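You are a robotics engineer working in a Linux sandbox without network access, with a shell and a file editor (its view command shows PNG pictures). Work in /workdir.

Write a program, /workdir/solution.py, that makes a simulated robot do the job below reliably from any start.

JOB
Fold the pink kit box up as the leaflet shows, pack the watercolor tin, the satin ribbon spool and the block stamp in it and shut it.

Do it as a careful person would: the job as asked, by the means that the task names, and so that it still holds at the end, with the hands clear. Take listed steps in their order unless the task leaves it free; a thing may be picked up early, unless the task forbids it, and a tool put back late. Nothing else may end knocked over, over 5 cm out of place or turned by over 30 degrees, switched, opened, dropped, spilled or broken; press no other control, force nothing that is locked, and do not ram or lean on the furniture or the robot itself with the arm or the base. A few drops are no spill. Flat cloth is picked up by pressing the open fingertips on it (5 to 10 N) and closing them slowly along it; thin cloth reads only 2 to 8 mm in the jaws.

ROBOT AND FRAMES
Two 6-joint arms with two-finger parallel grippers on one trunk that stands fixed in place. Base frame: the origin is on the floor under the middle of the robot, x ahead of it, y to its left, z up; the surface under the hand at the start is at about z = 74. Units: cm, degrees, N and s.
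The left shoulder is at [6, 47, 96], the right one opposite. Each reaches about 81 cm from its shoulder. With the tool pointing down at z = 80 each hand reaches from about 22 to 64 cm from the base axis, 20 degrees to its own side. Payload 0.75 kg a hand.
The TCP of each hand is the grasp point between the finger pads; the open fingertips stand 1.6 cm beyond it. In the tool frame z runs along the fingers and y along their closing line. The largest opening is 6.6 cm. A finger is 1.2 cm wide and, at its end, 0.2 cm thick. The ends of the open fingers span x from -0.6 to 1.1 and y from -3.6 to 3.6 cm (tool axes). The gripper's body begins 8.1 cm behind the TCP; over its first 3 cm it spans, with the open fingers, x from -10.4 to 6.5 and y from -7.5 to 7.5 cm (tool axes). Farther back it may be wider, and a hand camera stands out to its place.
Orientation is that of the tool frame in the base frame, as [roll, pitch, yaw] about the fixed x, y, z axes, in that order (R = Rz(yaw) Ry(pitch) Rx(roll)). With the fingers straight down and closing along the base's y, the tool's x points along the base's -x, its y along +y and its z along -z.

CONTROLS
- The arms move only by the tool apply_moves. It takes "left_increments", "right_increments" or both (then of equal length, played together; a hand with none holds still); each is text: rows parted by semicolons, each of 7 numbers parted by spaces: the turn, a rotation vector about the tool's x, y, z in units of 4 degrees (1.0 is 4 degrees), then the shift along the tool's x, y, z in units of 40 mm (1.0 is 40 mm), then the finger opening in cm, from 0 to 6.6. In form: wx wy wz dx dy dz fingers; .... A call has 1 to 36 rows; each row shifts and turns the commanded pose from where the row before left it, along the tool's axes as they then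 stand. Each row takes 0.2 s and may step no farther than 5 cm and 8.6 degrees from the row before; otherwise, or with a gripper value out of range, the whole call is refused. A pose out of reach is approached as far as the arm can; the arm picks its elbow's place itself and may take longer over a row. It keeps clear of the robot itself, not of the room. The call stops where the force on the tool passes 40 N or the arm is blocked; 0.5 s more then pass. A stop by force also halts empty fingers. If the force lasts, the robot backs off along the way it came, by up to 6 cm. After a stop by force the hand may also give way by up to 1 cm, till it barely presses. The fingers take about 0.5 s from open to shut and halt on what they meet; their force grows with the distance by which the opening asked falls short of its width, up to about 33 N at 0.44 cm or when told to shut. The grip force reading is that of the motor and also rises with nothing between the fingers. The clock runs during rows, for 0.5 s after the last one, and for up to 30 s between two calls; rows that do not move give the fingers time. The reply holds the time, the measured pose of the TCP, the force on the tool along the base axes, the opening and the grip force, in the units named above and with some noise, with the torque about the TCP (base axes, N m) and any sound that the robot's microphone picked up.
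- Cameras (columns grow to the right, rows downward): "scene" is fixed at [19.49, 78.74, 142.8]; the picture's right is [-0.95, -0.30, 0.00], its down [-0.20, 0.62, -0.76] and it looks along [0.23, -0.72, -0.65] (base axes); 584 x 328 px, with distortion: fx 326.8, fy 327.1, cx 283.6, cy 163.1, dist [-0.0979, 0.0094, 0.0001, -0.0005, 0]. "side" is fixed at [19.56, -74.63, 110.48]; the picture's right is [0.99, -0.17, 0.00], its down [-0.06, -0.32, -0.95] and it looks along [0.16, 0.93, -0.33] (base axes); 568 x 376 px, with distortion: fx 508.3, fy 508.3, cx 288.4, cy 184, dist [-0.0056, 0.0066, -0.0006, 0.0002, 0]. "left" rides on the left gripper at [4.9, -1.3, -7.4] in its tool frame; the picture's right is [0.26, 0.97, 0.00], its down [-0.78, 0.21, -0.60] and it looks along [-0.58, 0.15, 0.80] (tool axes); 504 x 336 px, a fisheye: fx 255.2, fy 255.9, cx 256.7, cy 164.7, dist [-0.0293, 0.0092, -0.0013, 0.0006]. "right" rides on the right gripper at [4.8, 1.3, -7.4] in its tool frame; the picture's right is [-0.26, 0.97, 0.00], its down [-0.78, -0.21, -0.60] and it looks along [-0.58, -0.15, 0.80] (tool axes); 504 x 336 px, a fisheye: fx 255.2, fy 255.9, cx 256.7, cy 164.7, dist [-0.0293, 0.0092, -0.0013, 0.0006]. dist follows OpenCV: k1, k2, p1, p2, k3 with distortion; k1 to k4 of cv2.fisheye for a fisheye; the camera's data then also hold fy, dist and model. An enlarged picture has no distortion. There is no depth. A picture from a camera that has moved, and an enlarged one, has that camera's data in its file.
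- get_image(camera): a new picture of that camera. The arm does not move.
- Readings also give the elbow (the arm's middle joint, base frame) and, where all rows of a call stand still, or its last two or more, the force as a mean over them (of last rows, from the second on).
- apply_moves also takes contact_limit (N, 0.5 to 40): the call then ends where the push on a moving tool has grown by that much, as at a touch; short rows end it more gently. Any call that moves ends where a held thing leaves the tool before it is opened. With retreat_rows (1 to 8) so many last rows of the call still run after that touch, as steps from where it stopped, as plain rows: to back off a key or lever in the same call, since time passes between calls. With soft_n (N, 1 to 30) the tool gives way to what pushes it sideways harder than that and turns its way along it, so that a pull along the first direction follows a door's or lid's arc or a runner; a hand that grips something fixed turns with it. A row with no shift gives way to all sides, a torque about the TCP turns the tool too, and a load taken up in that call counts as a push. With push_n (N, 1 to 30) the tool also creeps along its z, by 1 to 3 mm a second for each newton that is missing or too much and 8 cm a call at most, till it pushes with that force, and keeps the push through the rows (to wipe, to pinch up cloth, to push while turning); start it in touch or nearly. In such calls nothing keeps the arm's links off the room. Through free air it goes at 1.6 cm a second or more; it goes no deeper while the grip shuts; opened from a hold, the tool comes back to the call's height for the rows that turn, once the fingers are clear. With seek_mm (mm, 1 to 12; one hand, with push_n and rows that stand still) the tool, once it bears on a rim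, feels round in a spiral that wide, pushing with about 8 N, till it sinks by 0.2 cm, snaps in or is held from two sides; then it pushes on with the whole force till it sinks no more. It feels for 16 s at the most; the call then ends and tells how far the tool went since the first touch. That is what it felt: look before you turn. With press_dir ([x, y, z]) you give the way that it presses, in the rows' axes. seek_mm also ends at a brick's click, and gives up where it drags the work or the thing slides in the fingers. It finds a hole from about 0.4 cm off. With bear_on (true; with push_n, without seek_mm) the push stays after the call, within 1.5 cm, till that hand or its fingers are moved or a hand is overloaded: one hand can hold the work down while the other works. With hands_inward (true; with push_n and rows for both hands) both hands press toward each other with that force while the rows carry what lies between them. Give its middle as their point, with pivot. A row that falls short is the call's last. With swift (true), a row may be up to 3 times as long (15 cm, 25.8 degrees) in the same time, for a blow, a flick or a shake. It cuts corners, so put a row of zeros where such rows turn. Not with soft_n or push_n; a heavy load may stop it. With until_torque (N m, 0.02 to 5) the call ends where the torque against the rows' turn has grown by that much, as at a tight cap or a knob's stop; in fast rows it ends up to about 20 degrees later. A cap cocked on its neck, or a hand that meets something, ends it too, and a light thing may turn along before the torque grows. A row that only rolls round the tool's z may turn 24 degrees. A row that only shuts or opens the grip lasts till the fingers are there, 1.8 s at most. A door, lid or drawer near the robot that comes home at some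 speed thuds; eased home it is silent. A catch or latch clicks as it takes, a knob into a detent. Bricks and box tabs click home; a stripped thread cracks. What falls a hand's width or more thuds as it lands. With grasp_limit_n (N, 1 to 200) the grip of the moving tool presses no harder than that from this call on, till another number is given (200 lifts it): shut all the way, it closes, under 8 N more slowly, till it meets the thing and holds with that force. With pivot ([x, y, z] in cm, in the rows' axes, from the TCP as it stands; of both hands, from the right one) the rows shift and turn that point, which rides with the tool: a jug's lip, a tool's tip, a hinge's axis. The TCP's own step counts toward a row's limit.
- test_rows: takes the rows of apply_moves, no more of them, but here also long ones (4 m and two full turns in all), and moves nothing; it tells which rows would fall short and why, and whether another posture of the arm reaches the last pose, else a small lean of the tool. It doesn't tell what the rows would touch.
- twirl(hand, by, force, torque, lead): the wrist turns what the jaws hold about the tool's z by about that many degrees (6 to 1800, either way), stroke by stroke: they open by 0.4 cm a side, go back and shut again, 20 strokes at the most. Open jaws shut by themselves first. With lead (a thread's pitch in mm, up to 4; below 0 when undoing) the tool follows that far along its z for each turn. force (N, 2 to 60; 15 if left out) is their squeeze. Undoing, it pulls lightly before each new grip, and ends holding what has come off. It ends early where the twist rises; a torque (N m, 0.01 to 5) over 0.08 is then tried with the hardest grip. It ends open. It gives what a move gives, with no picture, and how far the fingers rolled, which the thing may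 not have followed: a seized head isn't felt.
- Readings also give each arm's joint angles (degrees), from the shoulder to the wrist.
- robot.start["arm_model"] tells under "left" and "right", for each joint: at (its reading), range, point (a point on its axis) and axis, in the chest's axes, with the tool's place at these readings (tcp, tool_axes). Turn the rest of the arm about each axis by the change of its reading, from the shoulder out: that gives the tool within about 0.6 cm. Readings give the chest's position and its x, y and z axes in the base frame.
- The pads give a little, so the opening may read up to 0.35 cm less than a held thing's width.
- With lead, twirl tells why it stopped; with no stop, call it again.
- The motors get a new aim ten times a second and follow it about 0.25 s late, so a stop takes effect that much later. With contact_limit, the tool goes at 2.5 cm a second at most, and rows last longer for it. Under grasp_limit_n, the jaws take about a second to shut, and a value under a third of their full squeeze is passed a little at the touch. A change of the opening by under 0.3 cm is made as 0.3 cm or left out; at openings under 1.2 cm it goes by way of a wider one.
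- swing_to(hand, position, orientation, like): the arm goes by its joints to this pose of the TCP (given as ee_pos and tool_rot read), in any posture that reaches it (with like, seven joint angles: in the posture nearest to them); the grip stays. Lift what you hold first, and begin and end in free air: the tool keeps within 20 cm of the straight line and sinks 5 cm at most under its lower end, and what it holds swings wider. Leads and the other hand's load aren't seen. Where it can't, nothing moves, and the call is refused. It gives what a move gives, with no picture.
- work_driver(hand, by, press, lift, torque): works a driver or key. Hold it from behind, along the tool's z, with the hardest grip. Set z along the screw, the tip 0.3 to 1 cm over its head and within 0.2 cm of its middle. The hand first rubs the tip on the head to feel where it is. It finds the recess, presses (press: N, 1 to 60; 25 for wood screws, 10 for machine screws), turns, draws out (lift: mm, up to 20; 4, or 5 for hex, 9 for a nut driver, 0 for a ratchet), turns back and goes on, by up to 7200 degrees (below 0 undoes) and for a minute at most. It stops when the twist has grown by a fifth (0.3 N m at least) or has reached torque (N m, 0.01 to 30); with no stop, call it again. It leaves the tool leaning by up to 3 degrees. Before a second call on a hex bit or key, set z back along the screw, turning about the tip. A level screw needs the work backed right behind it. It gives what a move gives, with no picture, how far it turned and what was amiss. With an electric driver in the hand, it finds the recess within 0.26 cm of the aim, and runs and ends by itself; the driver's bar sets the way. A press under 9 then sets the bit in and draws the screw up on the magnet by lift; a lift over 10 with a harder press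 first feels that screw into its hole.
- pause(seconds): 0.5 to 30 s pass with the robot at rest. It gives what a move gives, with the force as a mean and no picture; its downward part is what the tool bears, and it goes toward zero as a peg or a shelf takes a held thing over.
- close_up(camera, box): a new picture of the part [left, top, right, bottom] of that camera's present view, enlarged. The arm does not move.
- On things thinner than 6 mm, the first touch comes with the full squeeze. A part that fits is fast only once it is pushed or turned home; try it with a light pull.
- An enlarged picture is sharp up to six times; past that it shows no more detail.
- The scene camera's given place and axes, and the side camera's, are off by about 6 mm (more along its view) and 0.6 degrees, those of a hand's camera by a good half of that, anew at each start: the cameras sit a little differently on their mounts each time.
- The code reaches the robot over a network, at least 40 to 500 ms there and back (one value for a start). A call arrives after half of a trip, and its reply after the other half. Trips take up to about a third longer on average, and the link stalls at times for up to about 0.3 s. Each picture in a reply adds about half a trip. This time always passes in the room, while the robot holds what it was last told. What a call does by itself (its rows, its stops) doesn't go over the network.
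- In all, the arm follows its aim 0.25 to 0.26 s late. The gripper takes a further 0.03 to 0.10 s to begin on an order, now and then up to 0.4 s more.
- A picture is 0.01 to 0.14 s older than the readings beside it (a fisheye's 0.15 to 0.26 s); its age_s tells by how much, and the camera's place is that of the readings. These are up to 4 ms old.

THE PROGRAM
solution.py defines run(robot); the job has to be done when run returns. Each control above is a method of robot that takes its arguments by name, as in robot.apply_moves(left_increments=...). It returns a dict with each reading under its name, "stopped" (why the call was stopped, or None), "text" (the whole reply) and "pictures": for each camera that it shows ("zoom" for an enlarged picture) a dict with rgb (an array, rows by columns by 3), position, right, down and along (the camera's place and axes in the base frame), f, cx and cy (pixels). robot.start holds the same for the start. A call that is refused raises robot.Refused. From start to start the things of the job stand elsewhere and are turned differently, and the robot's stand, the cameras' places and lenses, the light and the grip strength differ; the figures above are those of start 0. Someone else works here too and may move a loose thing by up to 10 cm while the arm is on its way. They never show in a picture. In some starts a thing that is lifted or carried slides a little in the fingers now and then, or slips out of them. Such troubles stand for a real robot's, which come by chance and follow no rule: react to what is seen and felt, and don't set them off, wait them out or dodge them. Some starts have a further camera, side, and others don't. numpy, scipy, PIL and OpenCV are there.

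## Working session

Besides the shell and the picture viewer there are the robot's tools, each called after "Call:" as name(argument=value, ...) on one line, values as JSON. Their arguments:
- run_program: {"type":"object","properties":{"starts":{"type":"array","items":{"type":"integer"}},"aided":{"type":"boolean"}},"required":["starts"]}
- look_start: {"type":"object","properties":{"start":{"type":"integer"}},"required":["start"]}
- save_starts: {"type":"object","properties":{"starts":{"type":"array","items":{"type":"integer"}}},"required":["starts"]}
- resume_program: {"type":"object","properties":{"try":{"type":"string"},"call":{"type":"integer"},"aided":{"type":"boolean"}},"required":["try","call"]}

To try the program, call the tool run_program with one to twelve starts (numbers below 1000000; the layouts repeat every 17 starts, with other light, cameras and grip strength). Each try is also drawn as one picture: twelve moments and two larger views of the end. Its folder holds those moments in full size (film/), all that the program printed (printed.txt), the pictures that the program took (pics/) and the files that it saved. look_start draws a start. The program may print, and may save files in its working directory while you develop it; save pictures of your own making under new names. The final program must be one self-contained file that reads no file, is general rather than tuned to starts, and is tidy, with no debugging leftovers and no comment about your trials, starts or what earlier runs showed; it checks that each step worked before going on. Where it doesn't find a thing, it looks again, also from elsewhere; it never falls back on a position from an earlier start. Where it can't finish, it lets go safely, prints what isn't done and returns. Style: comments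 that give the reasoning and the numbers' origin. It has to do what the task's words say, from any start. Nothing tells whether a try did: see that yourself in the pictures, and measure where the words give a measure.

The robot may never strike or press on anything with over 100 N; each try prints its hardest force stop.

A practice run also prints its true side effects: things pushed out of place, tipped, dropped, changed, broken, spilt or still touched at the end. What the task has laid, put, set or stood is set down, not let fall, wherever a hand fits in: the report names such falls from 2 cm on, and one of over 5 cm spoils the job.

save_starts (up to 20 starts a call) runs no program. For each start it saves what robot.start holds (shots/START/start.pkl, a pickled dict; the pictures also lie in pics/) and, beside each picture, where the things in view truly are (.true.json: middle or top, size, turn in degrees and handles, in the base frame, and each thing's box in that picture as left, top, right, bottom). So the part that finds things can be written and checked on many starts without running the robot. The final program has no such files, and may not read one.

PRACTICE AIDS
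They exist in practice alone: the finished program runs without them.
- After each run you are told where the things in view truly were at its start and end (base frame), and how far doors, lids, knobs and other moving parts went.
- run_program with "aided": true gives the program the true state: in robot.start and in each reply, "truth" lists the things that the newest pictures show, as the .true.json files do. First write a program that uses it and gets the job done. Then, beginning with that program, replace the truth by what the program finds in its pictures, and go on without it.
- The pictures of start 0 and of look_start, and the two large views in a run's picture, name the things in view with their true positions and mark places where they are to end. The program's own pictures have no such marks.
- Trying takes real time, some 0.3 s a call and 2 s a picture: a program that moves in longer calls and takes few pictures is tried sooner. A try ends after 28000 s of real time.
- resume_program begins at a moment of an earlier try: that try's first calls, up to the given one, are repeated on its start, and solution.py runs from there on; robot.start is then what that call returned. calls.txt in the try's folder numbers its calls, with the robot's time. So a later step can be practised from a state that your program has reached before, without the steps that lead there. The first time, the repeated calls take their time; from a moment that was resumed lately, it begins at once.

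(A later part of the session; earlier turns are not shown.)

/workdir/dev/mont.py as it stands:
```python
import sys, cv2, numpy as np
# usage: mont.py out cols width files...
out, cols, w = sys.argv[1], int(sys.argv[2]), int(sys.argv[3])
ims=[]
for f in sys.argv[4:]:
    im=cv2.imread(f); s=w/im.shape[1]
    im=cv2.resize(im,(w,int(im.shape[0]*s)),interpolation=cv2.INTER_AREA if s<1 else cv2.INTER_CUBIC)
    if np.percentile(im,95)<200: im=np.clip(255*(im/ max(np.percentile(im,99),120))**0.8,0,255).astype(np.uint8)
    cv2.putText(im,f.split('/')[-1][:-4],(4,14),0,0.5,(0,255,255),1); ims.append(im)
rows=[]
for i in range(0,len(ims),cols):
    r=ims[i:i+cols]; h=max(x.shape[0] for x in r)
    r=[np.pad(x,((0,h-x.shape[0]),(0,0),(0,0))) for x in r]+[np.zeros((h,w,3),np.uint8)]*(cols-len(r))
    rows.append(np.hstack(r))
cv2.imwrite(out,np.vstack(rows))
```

```bash
cd /workdir && cat src/c_arm.py src/d_track.py src/e_bot.py
```

```text
# ---------------------------------------------------------------- one arm: where it is, how to aim it

DOWN = np.diag([-1.0, 1.0, -1.0])      # fingers down, closing along the base's y
TIP = vec(0.33, 0, 1.6)                # middle of the fingers' end edge, in the tool frame
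OPEN = 6.6
STIFFNESS = vec(0.85, 4.0, 4.0, 1.3, 0.7, 0.18)      # N m for a degree that a joint trails its command


class Trouble(Exception):
    """The job cannot go on."""


def gravity_torque(tool, points, axes):
    """N m on each joint, from rough link masses (kg); the filters scale it to the real arm."""
    masses = [(1, 0.8, 0.3 * points[1] + 0.7 * points[2]), (2, 0.32, (points[2] + points[3]) / 2),
              (3, 0.41, (points[3] + points[4]) / 2), (4, 0.12, (points[4] + points[5]) / 2),
              (5, 0.6, apply(tool, (-1.5, 0, -11)))]
    lever = np.zeros((6, 3))
    for link, m, p in masses:
        lever[:link + 1] += m * (p - points[:link + 1])
    return -0.0981 * (axes[:, 0] * lever[:, 1] - axes[:, 1] * lever[:, 0])


def carried(r):
    """Takes a shift and turn about a point to the shift and turn of the point r away from it."""
    K = np.eye(6)
    K[:3, 3:] = np.radians(np.cross(np.eye(3), r)).T
    return K


def nudged(T, e):
    """T shifted by e[:3] and turned by e[3:] about its own origin, in base axes."""
    return frame(from_rotvec(e[3:6]) @ T[:3, :3], T[:3, 3] + e[:3])


class Arm:
    """Two linear models stand between a wish and a command, both learnt while working.

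    The true hand differs from its reading by offsets of the tool, the foot and the joints and by
    flex under weight (`offsets`, kept by the Tracker). The reading trails the command by each
    joint's friction, by sag and by what is unknown of the first command (`lag`, kept here).
    """
    OFFSET_SD = np.r_[0.4, 0.4, 0.4, 0.7, 0.7, 3.0, 0.4, 0.4, 0.4, 0.4, 0.4, 0.4,
                      0.8, 0.8, 0.8, 2.0, 2.0, 0.1, 0.2, 0.8, 0.8, 0.5]

    def __init__(self, start, side):
        self.side, self.chain = side, Chain(start, side)
        self.offsets = np.zeros(len(self.OFFSET_SD))
        self.mount = np.eye(4)          # error of the camera's seat, in the tool frame
        self.q = self.chain.q0
        self.update(start)
        self.gap = OPEN
        self.friction = np.zeros(6)     # the side of its dead band that each joint is on, -1 to 1
        # Dead bands (degrees), first command's error, sag (degrees per N m), local bias.
        self.lag = np.r_[0.07, 0.9, 0.5, 0.28, 0.27, 0.24, 0, 0, 0.8, 0, 0, 0, 0.16, 0.08, 0.8, 0.8, 0, np.zeros(6)]
        self.lag_cov = np.diag(np.r_[0.04, 0.15, 0.15, 0.08, 0.08, 0.06, 0.2, 0.2, 0.4, 0.8, 0.8, 0.3,
                                     0.05, 0.1, 0.6, 0.6, 1.0, [0.1] * 6] ** 2)
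        self.cmd, self.q_cmd, self.q_wish = self.read.copy(), self.q.copy(), self.q.copy()
        self.anchor = self.read[:3, 3].copy()
        self.wish = self.true()
        self.touching = False
        self.load = np.zeros(6)         # what the tool is asked to exert: N and N cm about the TCP
        self.lead = np.zeros(6)         # the joints' lead that exerts it

    def update(self, reply):
        s = self.side
        self.read = frame(Rotation.from_euler("xyz", reply[s + "_tool_rot"], degrees=True).as_matrix(),
                          reply[s + "_ee_pos"])
        self.q = self.chain.ik(self.read, np.array(reply[s + "_joint angles"])[Chain.USED], 3)[0]
        self.opening = reply[s + "_finger_gap"]
        self.force = np.array(reply[s + "_force"], float)

    def offset_basis(self, q):
        T, J = self.chain.jacobian(q)
        g = gravity_torque(*self.chain.links(q))
        return np.hstack([np.kron(np.eye(2), T[:3, :3]), carried(T[:3, 3] - self.chain.points[1]),
                          J[:, :5], (J * g)[:, 1:]])

    def true(self):
        """Where the tool truly is."""
        return nudged(self.read, self.offset_basis(self.q) @ self.offsets)

    def solve(self, pose, q):
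        """Joint readings at which the tool truly has this pose, and the miss."""
        for _ in range(2):
            e = self.offset_basis(q) @ self.offsets
            q, miss = self.chain.ik(frame(from_rotvec(-e[3:]) @ pose[:3, :3], pose[:3, 3] - e[:3]), q)
        return q, miss

    def lag_basis(self, q, friction):
        T, J = self.chain.jacobian(q)
        g = gravity_torque(*self.chain.links(q))
        soft_inverse = np.linalg.solve(J.T @ J + 2e-3 * np.eye(6), J.T)
        return np.hstack([-np.diag(friction), soft_inverse @ carried(T[:3, 3] - self.anchor),
                          np.diag(g)[:, 1:], np.eye(6)])

    def row(self, pose, gap, load):
        """The row that brings the tool truly to pose; commands lead by the lag and by the load."""
        q, miss = self.solve(pose, self.q_wish)
        if miss > 0.3:
            raise Trouble("the %s hand cannot reach %s" % (self.side, np.round(pose[:3, 3], 1)))
        step = q - self.q_wish
        lead = self.chain.jacobian(q)[1].T @ (load * vec(1, 1, 1, *[np.pi / 180] * 3)) * 0.573 / STIFFNESS
        self.friction = np.clip(self.friction + (step + 0.2 * (lead - self.lead)) / 0.12, -1, 1)
        self.load, self.lead = load, lead
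        self.lag_cov[17:, 17:] += np.eye(6) * 0.0012 * np.abs(step).max()
        self.q_cmd = q + lead - self.lag_basis(q, self.friction) @ self.lag
        new = self.chain.fk(self.q_cmd)
        x = untwist(inv(self.cmd) @ new)
        x /= max(1.0, np.linalg.norm(x[:3]) / 4.9, np.linalg.norm(x[3:]) / 8.5)
        self.cmd, self.q_wish, self.wish, self.gap = self.cmd @ twist(x), q, pose, gap
        return " ".join("%.5f" % v for v in (*x[3:] / 4, *x[:3] / 4, gap))

    def learn_lag(self):
        """After a move through free air, the lag that was left tells the model's terms."""
        H = self.lag_basis(self.q, self.friction)
        noise = np.diag(0.07 ** 2 + ((1 - np.abs(self.friction)) * self.lag[:6]) ** 2)
        K = self.lag_cov @ H.T @ np.linalg.inv(H @ self.lag_cov @ H.T + noise)
        self.lag = self.lag + K @ (self.q - self.q_cmd - H @ self.lag)
        self.lag_cov = self.lag_cov - K @ H @ self.lag_cov

    def restart(self, at):
        """A stop makes the pose that was measured then the new command."""
        self.cmd, self.anchor = at.copy(), at[:3, 3].copy()
        self.lag[6:12] = self.lag_cov[6:12, :] = self.lag_cov[:, 6:12] = 0
        self.lag_cov[6:12, 6:12] = np.diag([0.3, 0.3, 0.5, 1, 1, 1])

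    def give_up(self):
        """The wish becomes the pose where the tool is, with no load."""
        self.q_cmd, self.q_wish, self.wish = self.q.copy(), self.q.copy(), self.true()
        self.load, self.lead = np.zeros(6), np.zeros(6)


# ---------------------------------------------------------------- finding the box in pictures

TABLE_Z = 74.0


def sample(image, px):
    return map_coordinates(image, [px[..., 1], px[..., 0]], order=1, mode="nearest")


def peak(values, offsets):
    """For each row the offset and height of its highest inner value, refined by a parabola."""
    k, i = values[:, 1:-1].argmax(1) + 1, np.arange(len(values))
    a, b, c = values[i, k - 1], values[i, k], values[i, k + 1]
    fine = np.clip(0.5 * (a - c) / np.minimum(a - 2 * b + c, -1e-6), -1, 1)
    return offsets[k] + fine * (offsets[1] - offsets[0]), b


def image_normals(project, pts, along, outward):
    px = project(pts)
    t, o = project(pts + 0.03 * along) - px, project(pts + 0.03 * outward) - px
    n = np.stack([t[:, 1], -t[:, 0]], 1)
    n /= np.maximum(np.linalg.norm(n, axis=1, keepdims=True), 1e-9)
    return px, n * np.where((n * o).sum(1) < 0, -1, 1)[:, None]


def seat_camera(arm, pic):
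    """The camera's error on its mount, from the outline of the open fingers; None if unclear."""
    pts, along, out = [], [], []
    for s in (-1, 1):
        # The fingers' outline as this camera sees it: outer edge, end edge, inner edge (tool frame).
        for a, b, o, n in (((0.87, 3.71, 1.3), (1.33, 4.62, -0.9), Z, 10), ((0.62, 3.307, 1.6), (0.04, 3.307, 1.6), Z, 6),
                           ((-0.29, 3.35, 1.2), (-1.58, 3.7, -2.4), -Y, 12)):
            a, b = vec(*a) * (1, s, 1), vec(*b) * (1, s, 1)
            pts += list(np.linspace(a, b, n))
            along += [unit(b - a)] * n
            out += [o * (1, s, 1)] * n
    pts, along, out = map(np.array, (pts, along, out))
    grey = cv2.GaussianBlur(pic.rgb.astype(np.float32).mean(2), (0, 0), 0.7)
    seat = inv(arm.read) @ pic.pose
    x = np.zeros(6)
    for reach in (30, 25, 15, 8, 4, 3):
        px, n = image_normals(lambda p: pic.project(p, nudged(seat, x)), pts, along, out)
        s = np.arange(-reach - 1, reach + 1.01, 0.5)
        prof = sample(grey, px[:, None] + n[:, None] * s[:, None])
        d, step = peak(prof[:, 4:] - prof[:, :-4], s[2:-2])
        ok, c = step > 15, max(reach / 2, 1.5)

        def residuals(x):
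            e = (((pic.project(pts, nudged(seat, x)) - px) * n).sum(1) - d)[ok] / 0.5
            return np.r_[np.sign(e) * c * np.sqrt(np.log1p((e / c) ** 2)), x / vec(.35, .35, .35, .3, .3, .3)]
        x = least_squares(residuals, x).x
    good = np.sum(np.abs(residuals(x)[:-6]) < 1)
    return nudged(seat, x) @ inv(seat) if good > 0.75 * len(pts) else None


def ancestors(name):
    return [] if name == "floor" else ancestors(PANELS[name].parent) + [name]


MOVED_BY = np.array([[h in ancestors(n) for h in HINGES] for n in PANELS], float)


def box_frame(b):
    return frame(from_rotvec((b[3], b[4], 0)) @ rot(Z, b[5]), b[:3])


class Tracker:
    """One Kalman filter over the arms' offsets, the fixed cameras' errors, the box and its folds."""

    def __init__(self, arms):
        self.arms = arms
        parts = [("left", Arm.OFFSET_SD), ("right", Arm.OFFSET_SD), ("scene", [0.7] * 3 + [0.5] * 3),
                 ("side", [0.7] * 3 + [0.5] * 3), ("box", [2, 2, 0.03, 0.02, 0.02, 4]), ("folds", [0.1] * len(HINGES))]
        self.at, n = {}, 0
        for name, sd in parts:
            self.at[name] = slice(n, n + len(sd))
            n += len(sd)
        self.x = np.zeros(n)
        self.cov = np.diag(np.concatenate([sd for _, sd in parts]) ** 2)

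    @property
    def box(self):
        return box_frame(self.x[self.at["box"]])

    @property
    def angles(self):
        return dict(zip(HINGES, self.x[self.at["folds"]]))

    def reset(self, i, value, sd):
        self.cov[i, :] = self.cov[:, i] = 0
        self.x[i], self.cov[i, i] = value, sd ** 2

    def expect_fold(self, name, angle, sd):
        self.reset(self.at["folds"].start + HINGES.index(name), angle, sd)

    def loosen_box(self, cm, deg):
        i = self.at["box"].start + np.array([0, 1, 5])
        self.cov[i, i] += vec(cm, cm, deg) ** 2

    def camera(self, name, pic):
        """A picture's true pose, how it changes with the state, and what no model explains (sd)."""
        H = np.zeros((6, len(self.x)))
        if name in self.arms:
            arm = self.arms[name]
            tool = arm.true()
            pose = tool @ arm.mount @ inv(arm.read) @ pic.pose
            H[:, self.at[name]] = carried(pose[:3, 3] - tool[:3, 3]) @ arm.offset_basis(arm.q)
            return pose, H, [0.05] * 3 + [0.12] * 3
        H[:, self.at[name]] = np.eye(6)
        return nudged(pic.pose, self.x[self.at[name]]), H, [0.01] * 6

    def observe(self, name, pic, rounds=7):
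        """Fits the model's edges to a picture; returns the share of those in view that were met."""
        pose0, H, sd = self.camera(name, pic)
        rest = np.eye(len(self.x))[self.at["box"].start:]
        H = np.vstack([H, rest])
        S = H @ self.cov @ H.T + np.diag(np.r_[sd, np.zeros(len(rest))] ** 2)
        z0 = np.r_[np.zeros(6), rest @ self.x]
        z, Si, C = z0.copy(), np.linalg.inv(S), S
        pink = cv2.GaussianBlur(pinkness(pic.rgb), (0, 0), 0.7)
        for k in range(rounds):
            J, d, w, share = match_edges(pic, pink, nudged(pose0, z[:6]), z[6:12], z[12:], S * 0.3 ** k + C * 0.1)
            step = np.zeros(len(z))
            for _ in range(4):
                scale = 1 + np.einsum("ij,jk,ik->i", J, S * 0.3 ** k * 0.15, J) * w
                rw = w / (1 + (d - J @ step) ** 2 * w / (2 * scale)) * 0.25
                C = np.linalg.inv(Si + (J.T * rw) @ J)
                step = C @ ((J.T * rw) @ d - Si @ (z - z0))
            z += step
        if share > 0.5:
            K = self.cov @ H.T @ Si
            self.x += K @ (z - z0)
            self.cov -= K @ (S - C) @ K.T
            for side, arm in self.arms.items():
                arm.offsets = self.x[self.at[side]].copy()
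        return share, len(d)


def match_edges(pic, pink, pose, box, folds, cov):
    B, frames = box_frame(box), panel_frames(dict(zip(HINGES, folds)))
    eye = apply(inv(B), pose[:3, 3])
    face = np.array([np.sign(apply(inv(frames[n]), eye)[2]) for n in PANELS])
    panel = EDGE_PANEL[EDGE_CUT]
    flat, out = EDGE_POINT[EDGE_CUT] + np.outer(face[panel] * HALF, Z), EDGE_NORMAL[EDGE_CUT]
    px, n = image_normals(lambda p: pic.project(apply(B, place(frames, panel, p)), pose), flat, np.cross(out, Z), out)
    W = apply(B, place(frames, panel, flat))
    g = np.stack([((pic.project(W + 0.02 * a, pose) - px) * n).sum(1) / 0.02 for a in np.eye(3)], 1)

    def turned(point):
        return np.radians(np.cross(W - point, g))
    folds_J = [turned(apply(B @ frames[h], PANELS[h].hinge)) @ ((B @ frames[h])[:3, :3] @ PANELS[h].axis) for h in HINGES]
    J = np.hstack([-g, -turned(pose[:3, 3]), g, turned(B[:3, 3]), np.array(folds_J).T * MOVED_BY[panel]])
    reach = np.clip(2.5 * np.sqrt(np.einsum("ij,jk,ik->i", J, cov, J)) + 2.5, 0, 45)

    def under(d):
        return first_panel(frames, eye, pic.rays(px + n * np.reshape(d, (-1, 1)), inv(B) @ pose))[1]
    ok = pic.inside(px, 3) & (under(-2) == panel) & (under(2) < 0) & (under(np.minimum(reach, 8)) < 0)
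    s = np.arange(-47, 47.01, 0.5)
    q = px[ok, None] + n[ok, None] * s[:, None]
    prof, dark = sample(pink, q), sample(pic.rgb.max(2).astype(np.float32), q)
    level = np.percentile(pink[pink > 8], 60) if (pink > 8).any() else 30
    drop = (prof[:, :-4] - prof[:, 4:]) * (np.abs(s[2:-2]) <= reach[ok, None])
    d, step = peak(drop * (1 - 0.5 * (s[2:-2] / reach[ok, None]) ** 2), s[2:-2])
    found = step > 0.2 * level
    hidden = dark[:, len(s) // 2 - 6] < 0.45 * np.median(pic.rgb.max(2)[pink > 0.7 * level])
    found &= ~hidden
    w = 1 / (0.4 ** 2 + (0.03 * np.linalg.norm(g[ok], axis=1)) ** 2)
    share = np.sum(found & (d ** 2 * w < 6)) / max(np.sum(~hidden), 10)
    return J[ok][found], d[found], w[found], share


# ---------------------------------------------------------------- moving and looking

def lean_and_twist(R):
    """An orientation as a lean of the fingers from straight down (rotation vector) after a twist."""
    axis = np.cross(-Z, R[:, 2])
    lean = unit(axis) * np.degrees(np.arctan2(np.linalg.norm(axis), -R[2, 2]))
    return np.r_[lean, yaw_of(from_rotvec(-lean) @ R @ DOWN.T)]


class Path:
    """Rows for one hand, 0.2 s apart: true poses, openings, and the load that the tool exerts."""

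    def __init__(self, arm):
        self.arm, self.rows = arm, []
        self.pose, self.gap, self.load = arm.wish, arm.gap, arm.load

    def to(self, pose, speed=14.0, spin=35.0, push=None, at=TIP, gap=None, rows=1):
        """The tool's point `at` goes straight (cm/s, degrees/s), and ends pushing with `push` (N)."""
        a, b = (np.r_[apply(T, at), lean_and_twist(T[:3, :3])] for T in (self.pose, pose))
        n = max(int(max(np.linalg.norm((b - a)[:3]) / speed, np.linalg.norm((b - a)[3:]) / spin) / 0.2) + 1, rows)
        load = np.zeros(6) if push is None else np.r_[push, np.cross(pose[:3, :3] @ at, push)]
        gap = self.gap if gap is None else gap
        for s in np.arange(1, n + 1) / n:
            x = a + s * (b - a)         # never through a twist of 180 degrees, where the wrist ends
            T = frame(from_rotvec(x[3:6]) @ rot(Z, x[6]) @ DOWN, x[:3]) @ frame(p=-at)
            self.rows.append((T, self.gap + s * (gap - self.gap), self.load + s * (load - self.load)))
        self.pose, self.gap, self.load = pose, gap, load
        return self

    def through(self, poses, speed=4.0, spin=30.0):
        for pose in poses:
            self.to(pose, speed, spin)
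        return self

    def over(self, pose, height, gap=None):
        """Up to that height of the fingertips, across, and down to pose."""
        def raised(T):
            return shifted(T, max(TABLE_Z + height - apply(T, TIP)[2], 0) * Z)
        return self.to(raised(self.pose)).to(raised(pose), gap=gap).to(pose, 10)

    def by(self, shift, speed=10.0):
        return self.to(shifted(self.pose, shift), speed)

    def grip(self, gap, rows=0):
        self.gap = gap
        return self.wait(rows)

    def wait(self, rows):
        self.rows += [(self.pose, self.gap, self.load)] * rows
        return self


def tool(point, z, y, finger=0.0):
    """Tool pose with the fingers along z, closing as nearly along y as can be, and their end at point.
    finger is the place along the closing line of the fingertip that is meant (0: their middle)."""
    z = unit(z)
    y = unit(y - z * np.dot(y, z))
    R = np.column_stack([np.cross(y, z), y, z])
    return frame(R, point - R @ (TIP + finger * Y))


def hand(point, z, y, finger=0.0):
    """As tool(), but where the 0.96 cm long end edge slants, its lower corner has the point's height."""
    T = tool(point, z, y, finger)
    return shifted(T, 0.48 * abs(T[2, 0]) * Z)


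def leaning(deg, toward):
    """The fingers' direction when the hand leans from the upright toward that level direction."""
    return -np.cos(np.radians(deg)) * Z - np.sin(np.radians(deg)) * unit(toward)


def cis(deg):
    return np.cos(np.radians(deg)), np.sin(np.radians(deg))


class Bot:
    def __init__(self, robot):
        self.robot = robot
        self.arms = {side: Arm(robot.start, side) for side in ("left", "right")}
        self.left, self.right = self.arms["left"], self.arms["right"]
        self.track = Tracker(self.arms)
        self.heard = ""
        self.first = {name: Picture(data) for name, data in robot.start["pictures"].items()}

    def call(self, name, **arguments):
        reply = getattr(self.robot, name)(**arguments)
        self.heard += "".join(re.findall("heard:.*", reply["text"]))
        if "left_ee_pos" in reply:
            for arm in self.arms.values():
                arm.update(reply)
        return reply

    def play(self, *paths, free=True, **options):
        """Runs the paths together. free: the hands end in free air, so that their lag can be learnt."""
        count = max(len(p.rows) for p in paths)
        for p in paths:
            p.wait(count - len(p.rows))
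            if not p.arm.touching:
                p.arm.q_wish = p.arm.q
        done, playing = 0, list(paths)
        while done < count:
            part = range(done, done + -(-(count - done) // -(-(count - done) // 36)))
            before = {arm: arm.read for arm in self.arms.values()}
            rows = {p.arm.side + "_increments": ";".join(p.arm.row(*p.rows[i]) for i in part) for p in playing}
            reply = self.call("apply_moves", **rows, **options)
            short = re.search(".*out of reach.*", reply["text"])
            done, why = part.stop, short.group() if short else reply["stopped"]
            if not why:
                continue
            idle = [arm for arm in before if all(p.arm is not arm for p in paths)]
            for arm in before:
                arm.restart(before[arm] if arm in idle else arm.read)
            row = re.search(r"row (\d+)", why)
            if not (row and "left the tool" in why):        # card that gives way ends a call too
                for p in paths:
                    p.arm.give_up()
                raise Trouble("a move was stopped: " + why)
            done = min(part.start + int(row.group(1)), count - 2)
            playing = list(paths) + [Path(arm).wait(count) for arm in idle]
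        for p in paths:
            p.arm.touching = not free
            if free:
                p.arm.learn_lag()
        return reply

    def settle(self, arm, pose=None, within=0.08, tries=4):
        """Small moves through free air until the fingertips are where they are wished."""
        pose = arm.wish if pose is None else pose
        for _ in range(tries):
            if np.linalg.norm(apply(arm.true(), TIP) - apply(pose, TIP)) < within:
                break
            self.play(Path(arm).to(pose).wait(1))

    def picture(self, name, box=None):
        if box is None:
            return Picture(self.call("get_image", camera=name)["pictures"][name])
        return Picture(self.call("close_up", camera=name, box=[float(v) for v in box])["pictures"]["zoom"])

    def zoom(self, name, points):
        """An enlarged picture of a fixed camera that holds these points."""
        full = self.first[name]
        px = full.project(points)
        lo = np.clip(px.min(0) - 4, 0, (full.w - 20, full.h - 20))
        return self.picture(name, [*lo, *np.clip(px.max(0) + 4, lo + 19, (full.w, full.h))])

    def look(self, name):
        return self.track.observe(name, self.picture(name))
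```

```bash
cd /workdir && cat dev/y1.py dev/hook.py go.sh build.sh m.sh dev/dry.py dev/common.py; ls runs | tail -5; ls runs/048*/ runs/048*/pics | head -60
```

```text
CAM = 'side'
class Dev(Folder):
    def note(self, *words):
        if 'DRY' in globals(): return
        if words[1] is None: return print('  ', words[0], *np.round(words[2:], 2), tr().split('tilt')[1] if words[0] == 'at' else '')
        pts = [[u, v, z] for u in (-13, 13) for v in (-16, 14) for z in (0, 10)]
        if words[1] in ('flap', 'wingL', 'wingR', 'lid', 'back'): pts = [[u, v, z] for u in (-14, 14) for v in (-9, 30) for z in (0, 18)]
        if words[1] == 'lid': pts = [[u, v, z] for u in (-10, 10) for v in (-11, 11) for z in (0, 16)]
        snap(self, CAM if words[1] == 'lid' and CAM in self.first else 'scene', words[0], pts); print('  ', *words, tr())
def begin(robot, truth=None):
    b = Dev(robot)
    if 'DRY' in globals(): t = dict(centre=[39, 5], yaw=0)
    else: _truth(robot.start); t = TRUTH['pink kit box']
    b.track.x[b.track.at['box']] = [*t['centre'][:2], TABLE_Z + HALF, 0, 0, t['yaw']]
    if 'DRY' not in globals(): sync(b, False)
    for s, a in b.arms.items(): a.mount = seat_camera(a, b.first[s])
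    for n in b.first: b.track.observe(n, b.first[n])
    return b
def calibrate(b):
    def H(p, z, y): return hand(vec(*p) + (39, 5, 74), vec(*z), vec(*y))
    L = [H((-4, 16, 16), (0, 0, -1), (0, 1, 0)), H((2, 14, 10), (0.3, -0.3, -1), (-1, 0.5, 0)), H((-6, 22, 12), (-0.3, 0.1, -1), (0, 1, 0)), H((-2, 14, 10), (0.1, -0.4, -1), (1, 0.1, 0))]
    R = [H((-6, -14, 16), (0, 0.2, -1), (0, 1, 0)), H((-4, -14, 10), (0, 0.3, -1), (1, 0.5, 0)), H((0, -12, 12), (0.3, 0.5, -1), (0, 1, 0)), H((-2, -12, 10), (0.1, 0.4, -1), (-1, 0.1, 0))]
    for l, r in zip(L, R):
        b.play(Path(b.left).to(l).wait(1), Path(b.right).to(r).wait(1))
        b.look('left'), b.look('right')
def park(b, arm, v=18, z=14):
    s = 1 if arm is b.left else -1
    b.play(Path(arm).over(b.at((-2, s * v, z), leaning(20, s * Y), b.closing(arm)), z))
def plan(b):
    L, R = b.left, b.right
    def drag():
        for _ in range(2):
            b.slide(flat_pose(39, 5, TABLE_Z + HALF, 0)); sync(b); print(tr()); b.look('left'); b.look('right')
            d, a = gap_between(b.track.box, flat_pose(39, 5, TABLE_Z + HALF, 0))
            if d < 1 and a < 3: break
    def pinch(arm, name, shift, lean, y, press=15):
        for _ in range(3):
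            ok = b.pinch_up(arm, name, shift, lean, y, press); b.track.expect_fold(name, 20, 4); sync(b); b.look(arm.side)
            if ok or 'DRY' in globals(): break
    def pinches():
        park(b, R, 20); pinch(L, 'sideR', 3, leaning(8, Y), X); pinch(L, 'sideL', 3, leaning(8, Y), X)
        park(b, L); pinch(R, 'inner', 0, leaning(8, -X), Y)
    def sides():
        b.hold(R, (0, -5.5), 27)
        for n in ('sideR', 'sideL'):
            sync(b); b.fold_over(L, n, 4, leaning(22, Y), X, 157)
        park(b, L); b.let_go(R); park(b, R); sync(b); b.look('left'); b.look('right')
    def ears():
        b.hold(L, (0, 5), 33)
        for n in ('frontearR', 'frontearL'):
            sync(b); b.fold_ear(R, n)
        sync(b); b.look('right')
    def front():
        b.raise_front(R); b.track.expect_fold('front', 47, 5); b.track.expect_fold('rim', 8, 5); b.track.expect_fold('inner', 22, 5); sync(b)
    def roll():
        b.roll_in(R); print('latched', b.seat_tabs(R))
        for n, a in (('front', 90), ('rim', 81), ('inner', 98)): b.track.expect_fold(n, a, 1)
        sync(b)
    def backears():
        sync(b); b.let_go(L); park(b, L); b.hold_front(R); b.carry(R, flat_pose(41, 5, TABLE_Z + HALF, 0))
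        for n in ('backearR', 'backearL'):
            sync(b); b.fold_ear(L, n)
        sync(b); b.look('left')
    def back():
        b.raise_back(L, R, 17.8); sync(b); b.look('left')
    def wings():
        for n in ('wingL', 'wingR'): b.bend_wing(L, n); sync(b)
        b.bend_flap(L); sync(b)
    def wings2():
        b.play(Path(R).to(R.wish, push=-16 * Z, rows=3), free=False)
        for n in ('wingR', 'wingL'): sync(b); b.fold_over(L, n, 2.1, leaning(0, Y), X, 163)
        sync(b)
    def lift():
        b.raise_back(L, R, 11.5); sync(b)
        b.play(Path(R).to(R.wish, rows=2).grip(3, 3).by(6 * Z))
    def shut():
        sync(b); b.shut_lid(L, R); b.note('shut', 'lid'); b.call('pause', seconds=10); b.note('shut', 'lid')
    return [('cal', lambda: calibrate(b)), ('drag', drag), ('pinches', pinches), ('sides', sides), ('ears', ears), ('front', front), ('roll', roll),
            ('backears', backears), ('back', back), ('wings', wings), ('wings2', wings2), ('lift', lift), ('shut', shut)]
def run(robot):
    b = restore(Dev, robot, *FROM) if FROM else begin(robot)
    stages(b, plan(b), FROM and FROM[1], TO)


# ======== development harness ========
import pickle as _pk, os as _os, glob as _gl, time as _tm
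np.set_printoptions(linewidth=200, suppress=True, precision=2)
TRUTH = {}
SHORT = {'left side': 'sideL', 'right side': 'sideR', 'left front ear': 'frontearL', 'right front ear': 'frontearR',
         'left back ear': 'backearL', 'right back ear': 'backearR', 'front wall': 'front', 'wall top': 'rim',
         'inner wall': 'inner', 'back wall': 'back', 'lid': 'lid', 'left lid wing': 'wingL', 'right lid wing': 'wingR', 'lid flap': 'flap'}
def _truth(reply):
    if reply.get('truth'):
        for t in TRUTH.values(): t['old'] = True
        for t in reply['truth']:
            n = t['name']; TRUTH[SHORT.get(n[13:], n) if n.startswith('pink kit box ') else n] = t
_said = {}
def _news(n):
    v = TRUTH[n]['now']
    if abs(v - _said.get(n, 0)) < 0.7: return False
    _said[n] = v; return True
def tr(*names):
    b = TRUTH.get('pink kit box')
    return ('box %s %s tilt %s ' % (b['centre'], b['yaw'], b['tilt']) if b else '') + ' '.join('%s=%s%s' % (n, TRUTH[n]['now'], '?' * ('old' in TRUTH[n])) for n in HINGES if n in TRUTH and _news(n))
_call = Bot.call
def _dev_call(self, name, **kw):
    r = _call(self, name, **kw); _truth(r); self.ncall = getattr(self, 'ncall', 0) + 1
    self.time = r.get('time_s', getattr(self, 'time', 0))
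    for line in r.get('text', '').split('\n'):
        if name not in ('get_image', 'close_up') and line and not re.match('left|right|chest|time_s|stopped', line): print('   [%d] %s' % (self.ncall, line[:150]))
    if r.get('stopped'): print('   [%d] STOP %s' % (self.ncall, r['stopped'][:90]), r.get('left_force'), r.get('right_force'))
    return r
Bot.call = _dev_call
def _dump(b):
    d = {k: v for k, v in b.__dict__.items() if k not in ('robot', 'arms', 'left', 'right', 'track', 'first')}
    arms = {s: {k: (v.__dict__ if k == 'chain' else v) for k, v in a.__dict__.items()} for s, a in b.arms.items()}
    return dict(bot=d, arms=arms, track={k: v for k, v in b.track.__dict__.items() if k != 'arms'}, first={k: v.__dict__ for k, v in b.first.items()}, truth=dict(TRUTH))
def _make(cls, d):
    o = cls.__new__(cls); o.__dict__.update(d); return o
def _load(cls, s, robot=None):
    b = _make(cls, s['bot']); b.robot = robot; b.heard = ''
    b.arms = {k: _make(Arm, dict(v, chain=_make(Chain, v['chain']))) for k, v in s['arms'].items()}
    b.left, b.right = b.arms['left'], b.arms['right']
    b.track = _make(Tracker, dict(s['track'], arms=b.arms)); b.first = {k: _make(Picture, v) for k, v in s['first'].items()}
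    TRUTH.update(s['truth'])
    return b
def mark(b, name):
    _pk.dump(_dump(b), open('st_%s.pkl' % name, 'wb')); print('MARK %s call %d t=%.1f' % (name, getattr(b, 'ncall', 0), getattr(b, 'time', 0)), tr())
def restore(cls, robot, run, name):
    b = _load(cls, _pk.load(open('/workdir/runs/%s/st_%s.pkl' % (run, name), 'rb')), robot); return b
def tip_in_box(b, arm, finger=0.0):
    return apply(inv(b.track.box) @ arm.true(), TIP + finger * Y)
def snap(b, name, label, pts=None):
    pts = [[u, v, z] for u in (-15, 15) for v in (-15, 15) for z in (0, 9)] if pts is None else pts
    pic = b.picture(name) if name in b.arms else b.zoom(name, apply(b.track.box, pts))
    keep(b, name, pic, label); return pic
def keep(b, name, pic, label):
    _os.makedirs('s', exist_ok=True); f = 's/%03d_%s_%s' % (getattr(b, 'ncall', 0), label, name)
    cv2.imwrite(f + '.png', pic.rgb[..., ::-1])
    d = _dump(b); d['first'] = {}
    _pk.dump((name, pic.__dict__, d), open(f + '.pkl', 'wb'))
_restore0 = restore
def restore(cls, robot, run, name):
    b = _restore0(cls, robot, run, name)
    for a in b.arms.values():
        if not hasattr(a, 'load'): a.load, a.lead = np.zeros(6), np.zeros(6)
    return b

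def sync(b, picture=True):
    """Box pose and folds from the truth."""
    if 'DRY' in globals(): return
    if picture:
        late = b.track.angles['inner'] > 80
        keep(b, 'scene', b.zoom('scene', apply(b.track.box, [[u, v, z] for u in (-16, 16) for v in ((6, 34) if late else (-21, 34)) for z in (0, 16 if late else 9)])), 'sync')
    for n in HINGES:
        if n in TRUTH and 'old' not in TRUTH[n]: b.track.expect_fold(n, TRUTH[n]['now'], 0.3)
    t = TRUTH['pink kit box']; i = b.track.at['box'].start; yaw = t['yaw']
    for n in ('lid', 'inner', 'back'):
        if n in TRUTH and 'old' not in TRUTH[n]:
            d = np.array(TRUTH[n]['centre'][:2]) - t['centre'][:2]
            if np.linalg.norm(d) > 10:
                y2 = wrap(np.degrees(np.arctan2(d[1], d[0])) - 90, 180); yaw = np.clip(y2, yaw - 0.5, yaw + 0.5); break
    for k, v, sd in ((0, t['centre'][0], 0.05), (1, t['centre'][1], 0.05), (5, yaw, 0.3)): b.track.reset(i + k, v, sd)
def stages(b, steps, first=None, last=None):
    names = [n for n, _ in steps]
    for n, f in steps[(names.index(first) + 1 if first else 0):(names.index(last) + 1 if last else None)]:
        try: f()
        except Trouble as e:
            if 'DRY' in globals(): raise
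            print('TROUBLE', n, str(e)[:100], tr())
            for a in b.arms.values(): print('  ', a.side, 'tip', tip_in_box(b, a), 'gap', a.opening, 'F', a.force, 'q', np.round(a.q))
            for c in b.first: snap(b, c, 'trouble')
            return
        mark(b, n)
#!/bin/bash
# go.sh "devfiles" [run mark|- -] [to]: builds a staged experiment and dry-runs it (NODRY=1 skips that)
cd /workdir
if [ "$2" = "-" ] || [ -z "$2" ]; then F=None; else F="('$2', '$3')"; fi
if [ -z "$4" ]; then T=None; else T="'$4'"; fi
echo "FROM = $F; TO = $T" > dev/cfg.py; ./build.sh dev/cfg.py $1 && { [ -n "$NODRY" ] || python3 dev/dry.py ${START:-7}; }
[ "$F" != None ] && grep "MARK $3 " runs/$2/printed.txt | cut -c1-40; true
#!/bin/bash
# usage: build.sh [dev files...]   (no arguments: the final program)
cd /workdir; if [ $# -gt 0 ]; then cat src/*.py dev/hook.py "$@" > solution.py; else cat src/*.py > solution.py; fi
python3 -m py_compile solution.py && rm -rf __pycache__
#!/bin/bash
# montage of the newest run's snaps: m.sh [cols] [width] [pattern]
cd /workdir; R=${RUN:-$(ls -d runs/* | tail -1)}; rm -f pics/m.png; F=$(ls $R/s/*.png 2>/dev/null | grep -E "${3:-.}"); [ -z "$F" ] && { echo none; exit; }; python3 dev/mont.py pics/m.png ${1:-3} ${2:-500} $F
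"""Dry run of solution.py: perfect arms, no pictures. Reports reach use and clearances."""
import sys, os, pickle, inspect, numpy as np
sys.path.insert(0, '/workdir/dev'); from body import *
from scipy.spatial import cKDTree
os.makedirs('/tmp/dry', exist_ok=True); os.chdir('/tmp/dry')
g = {'__name__': 'dry'}; exec(compile(open('/workdir/solution.py').read(), 'solution.py', 'exec'), g)
Bot, Arm, apply = g['Bot'], g['Arm'], g['apply']
stat = {'t': 0, 'calls': 0}
SHEET = {}; SWEPT = {}
for n, p in g['PANELS'].items():
    lo, hi = p.outline.min(0), p.outline.max(0)
    P = np.stack(np.meshgrid(*[np.linspace(a + .01, b - .01, int((b - a) / 0.7) + 2) for a, b in zip(lo, hi)]), -1).reshape(-1, 2)
    P = P[g['in_polygon'](p.outline, P)]; SHEET[n] = np.c_[P, 0 * P[:, 0]]
def cloud(a):
    T = a.true(); pts = a.chain.links(a.q)[1]
    return apply(T, BODY), apply(T, fingers(a.gap)), np.linspace(pts[2], pts[4], 12)
def play(self, *paths, free=True, **kw):
    n = max(len(p.rows) for p in paths); stat['t'] += n * 0.2 + 0.8; stat['calls'] += 1
    where = '/'.join('%s:%d' % (f.function, f.lineno) for f in inspect.stack()[1:3][::-1])
    for p in paths: p.wait(n - len(p.rows))
    fr = g['panel_frames'](self.track.angles); names = sum([[k] * len(v) for k, v in SHEET.items()], [])
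    box = cKDTree(np.vstack([apply(self.track.box @ fr[k], v) for k, v in SHEET.items()]))
    worst = {}
    def flag(key, value, limit, text):
        if value < limit and value < worst.get(key, (1e9,))[0]: worst[key] = (value, text)
    for i in range(n):
        for p in paths:
            a = p.arm; q0 = a.q_wish.copy()
            try: a.row(*p.rows[i])
            except g['Trouble'] as e: print('  XX', where, 'row', i, e, np.round(a.q)); raise
            a.q = a.q_wish.copy(); a.read = a.chain.fk(a.q); a.opening = a.gap
            t = '%s row %d/%d q %s' % (a.side, i, n, np.round(a.q))
            flag('limit', np.minimum(a.q - a.chain.lo, a.chain.hi - a.q).min(), 4, t); flag('elbow', a.q[2], 30, t); flag('step', -np.abs(a.q - q0).max(), -22, t)
            body, fing, fore = cloud(a)
            SWEPT.setdefault((where.split(':')[0], a.side), []).append(apply(g['inv'](self.track.box), np.vstack([body, fing] + [fore + 3 * d for d in np.vstack([np.eye(3), -np.eye(3)])])))
            flag('table', body[:, 2].min() - 74, 2, t)
            flag('platform', np.hypot(np.maximum(body[:, 0] - 17, 0), np.maximum(body[:, 2] - 83, 0)).min(), 2, t)
            d, k = box.query(body); flag('box', d.min(), 1.2, names[k[d.argmin()]] + ' ' + t)
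        (b1, f1, e1), (b2, f2, e2) = cloud(self.left), cloud(self.right)
        h1, h2 = np.vstack([b1, f1]), np.vstack([b2, f2]); t2 = cKDTree(h2)
        flag('hands', min(t2.query(h1)[0].min(), t2.query(e1)[0].min() - 3, cKDTree(h1).query(e2)[0].min() - 3), 3, 'row %d/%d' % (i, n))
    for k, (v, t) in worst.items(): print('  !! %s %s %.1f %s' % (where, k, v, t))
    return {}
Bot.play = play
Bot.look = lambda *a, **k: (1, 0)
Bot.settle = lambda self, arm, pose=None, **k: pose is None or play(self, g['Path'](arm).to(pose))
Bot.call = lambda *a, **k: {}
g['snap'] = lambda *a, **k: None; g['mark'] = lambda *a, **k: None; g['DRY'] = True
class R: start = None
if len(sys.argv) > 1: R.start = pickle.load(open('/workdir/shots/%s/start.pkl' % sys.argv[1], 'rb'))
g['print'] = lambda *a, **k: None
try: g['run'](R()); print('dry ok: %d moves, %.0f s' % (stat['calls'], stat['t']))
except g['Trouble'] as e: print('dry trouble', e)
pickle.dump(SWEPT, open('/tmp/dry/swept.pkl', 'wb'))
import sys, json, pickle, glob, os
sys.path.insert(0,'/workdir')
def load_src(upto=None):
    g={}
    for f in sorted(glob.glob('/workdir/src/*.py')):
        exec(compile(open(f).read(),f,'exec'),g)
        if upto and upto in f: break
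    return g
import cv2, numpy as np
def load_pic(path,Picture):
    path=path[:-4] if path.endswith('.png') else path
    d=json.load(open(path+'.json')); d['rgb']=cv2.imread(path+'.png')[...,::-1].copy()
    return Picture(d)
def truth_of(s):
    T={}
    for c in ['scene','left','right','side']:
        f=f'/workdir/shots/{s}/pics/000_{c}.true.json'
        if os.path.exists(f):
            for t in json.load(open(f))['things']: T[t['name']]=t
    return T
def start_of(s): return pickle.load(open(f'/workdir/shots/{s}/start.pkl','rb'))
def load_all():
    g=load_src(); exec(compile(open('/workdir/dev/hook.py').read(),'hook','exec'),g); return g
def load_snap(g,path):
    name,pd,d=pickle.load(open(path,'rb'))
    g['TRUTH'].clear(); b=g['_load'](g['Folder'],d)
    return name,g['_make'](g['Picture'],pd),b
044_start24
045_start24
046_start24
047_start24
048_start24
runs/048_start24/:
calls.txt
film
film.png
pics
printed.txt
s
solution.py
st_shut.pkl

runs/048_start24/pics:
230_zoom.json
230_zoom.png
234_zoom.json
234_zoom.png
236_zoom.json
236_zoom.png
239_zoom.json
239_zoom.png
241_zoom.json
241_zoom.png
244_zoom.json
244_zoom.png
246_zoom.json
246_zoom.png
248_zoom.json
248_zoom.png
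```

```bash
cd /workdir && cat runs/048_start24/printed.txt; ./m.sh 3 480 side
```

```text
   lid lid box [41.1, 4.6, 74.2] 0.0 tilt 0 sideL=90.4? frontearL=89.6 backearL=90.1 sideR=90.2? frontearR=89.6? backearR=90.1 front=90.0 rim=82.1 inner=97.2 back=90.4 lid=52.4 wingL=98.3 wingR=101.5 flap=48.7
   tuck lid box [40.9, 3.2, 74.1] 0.0 tilt 0 lid=42.6 flap=54.8
   tuck lid box [41.0, 2.4, 74.1] 0.0 tilt 0 lid=58.1 flap=25.7
   tuck lid box [41.0, 2.4, 74.1] 0.0 tilt 0 lid=61.5 flap=29.5
   home lid box [41.3, 2.3, 74.1] 0.0 tilt 0 lid=79.0 flap=-31.3
   shut lid box [40.9, 0.7, 74.2] 0.0 tilt 0 backearL=88.2 backearR=88.1 back=62.2 lid=52.2 flap=-5.1
   shut lid box [40.9, 0.7, 74.2] 0.0 tilt 0 
MARK shut call 202 t=554.1 box [40.9, 0.7, 74.2] 0.0 tilt 0 
```

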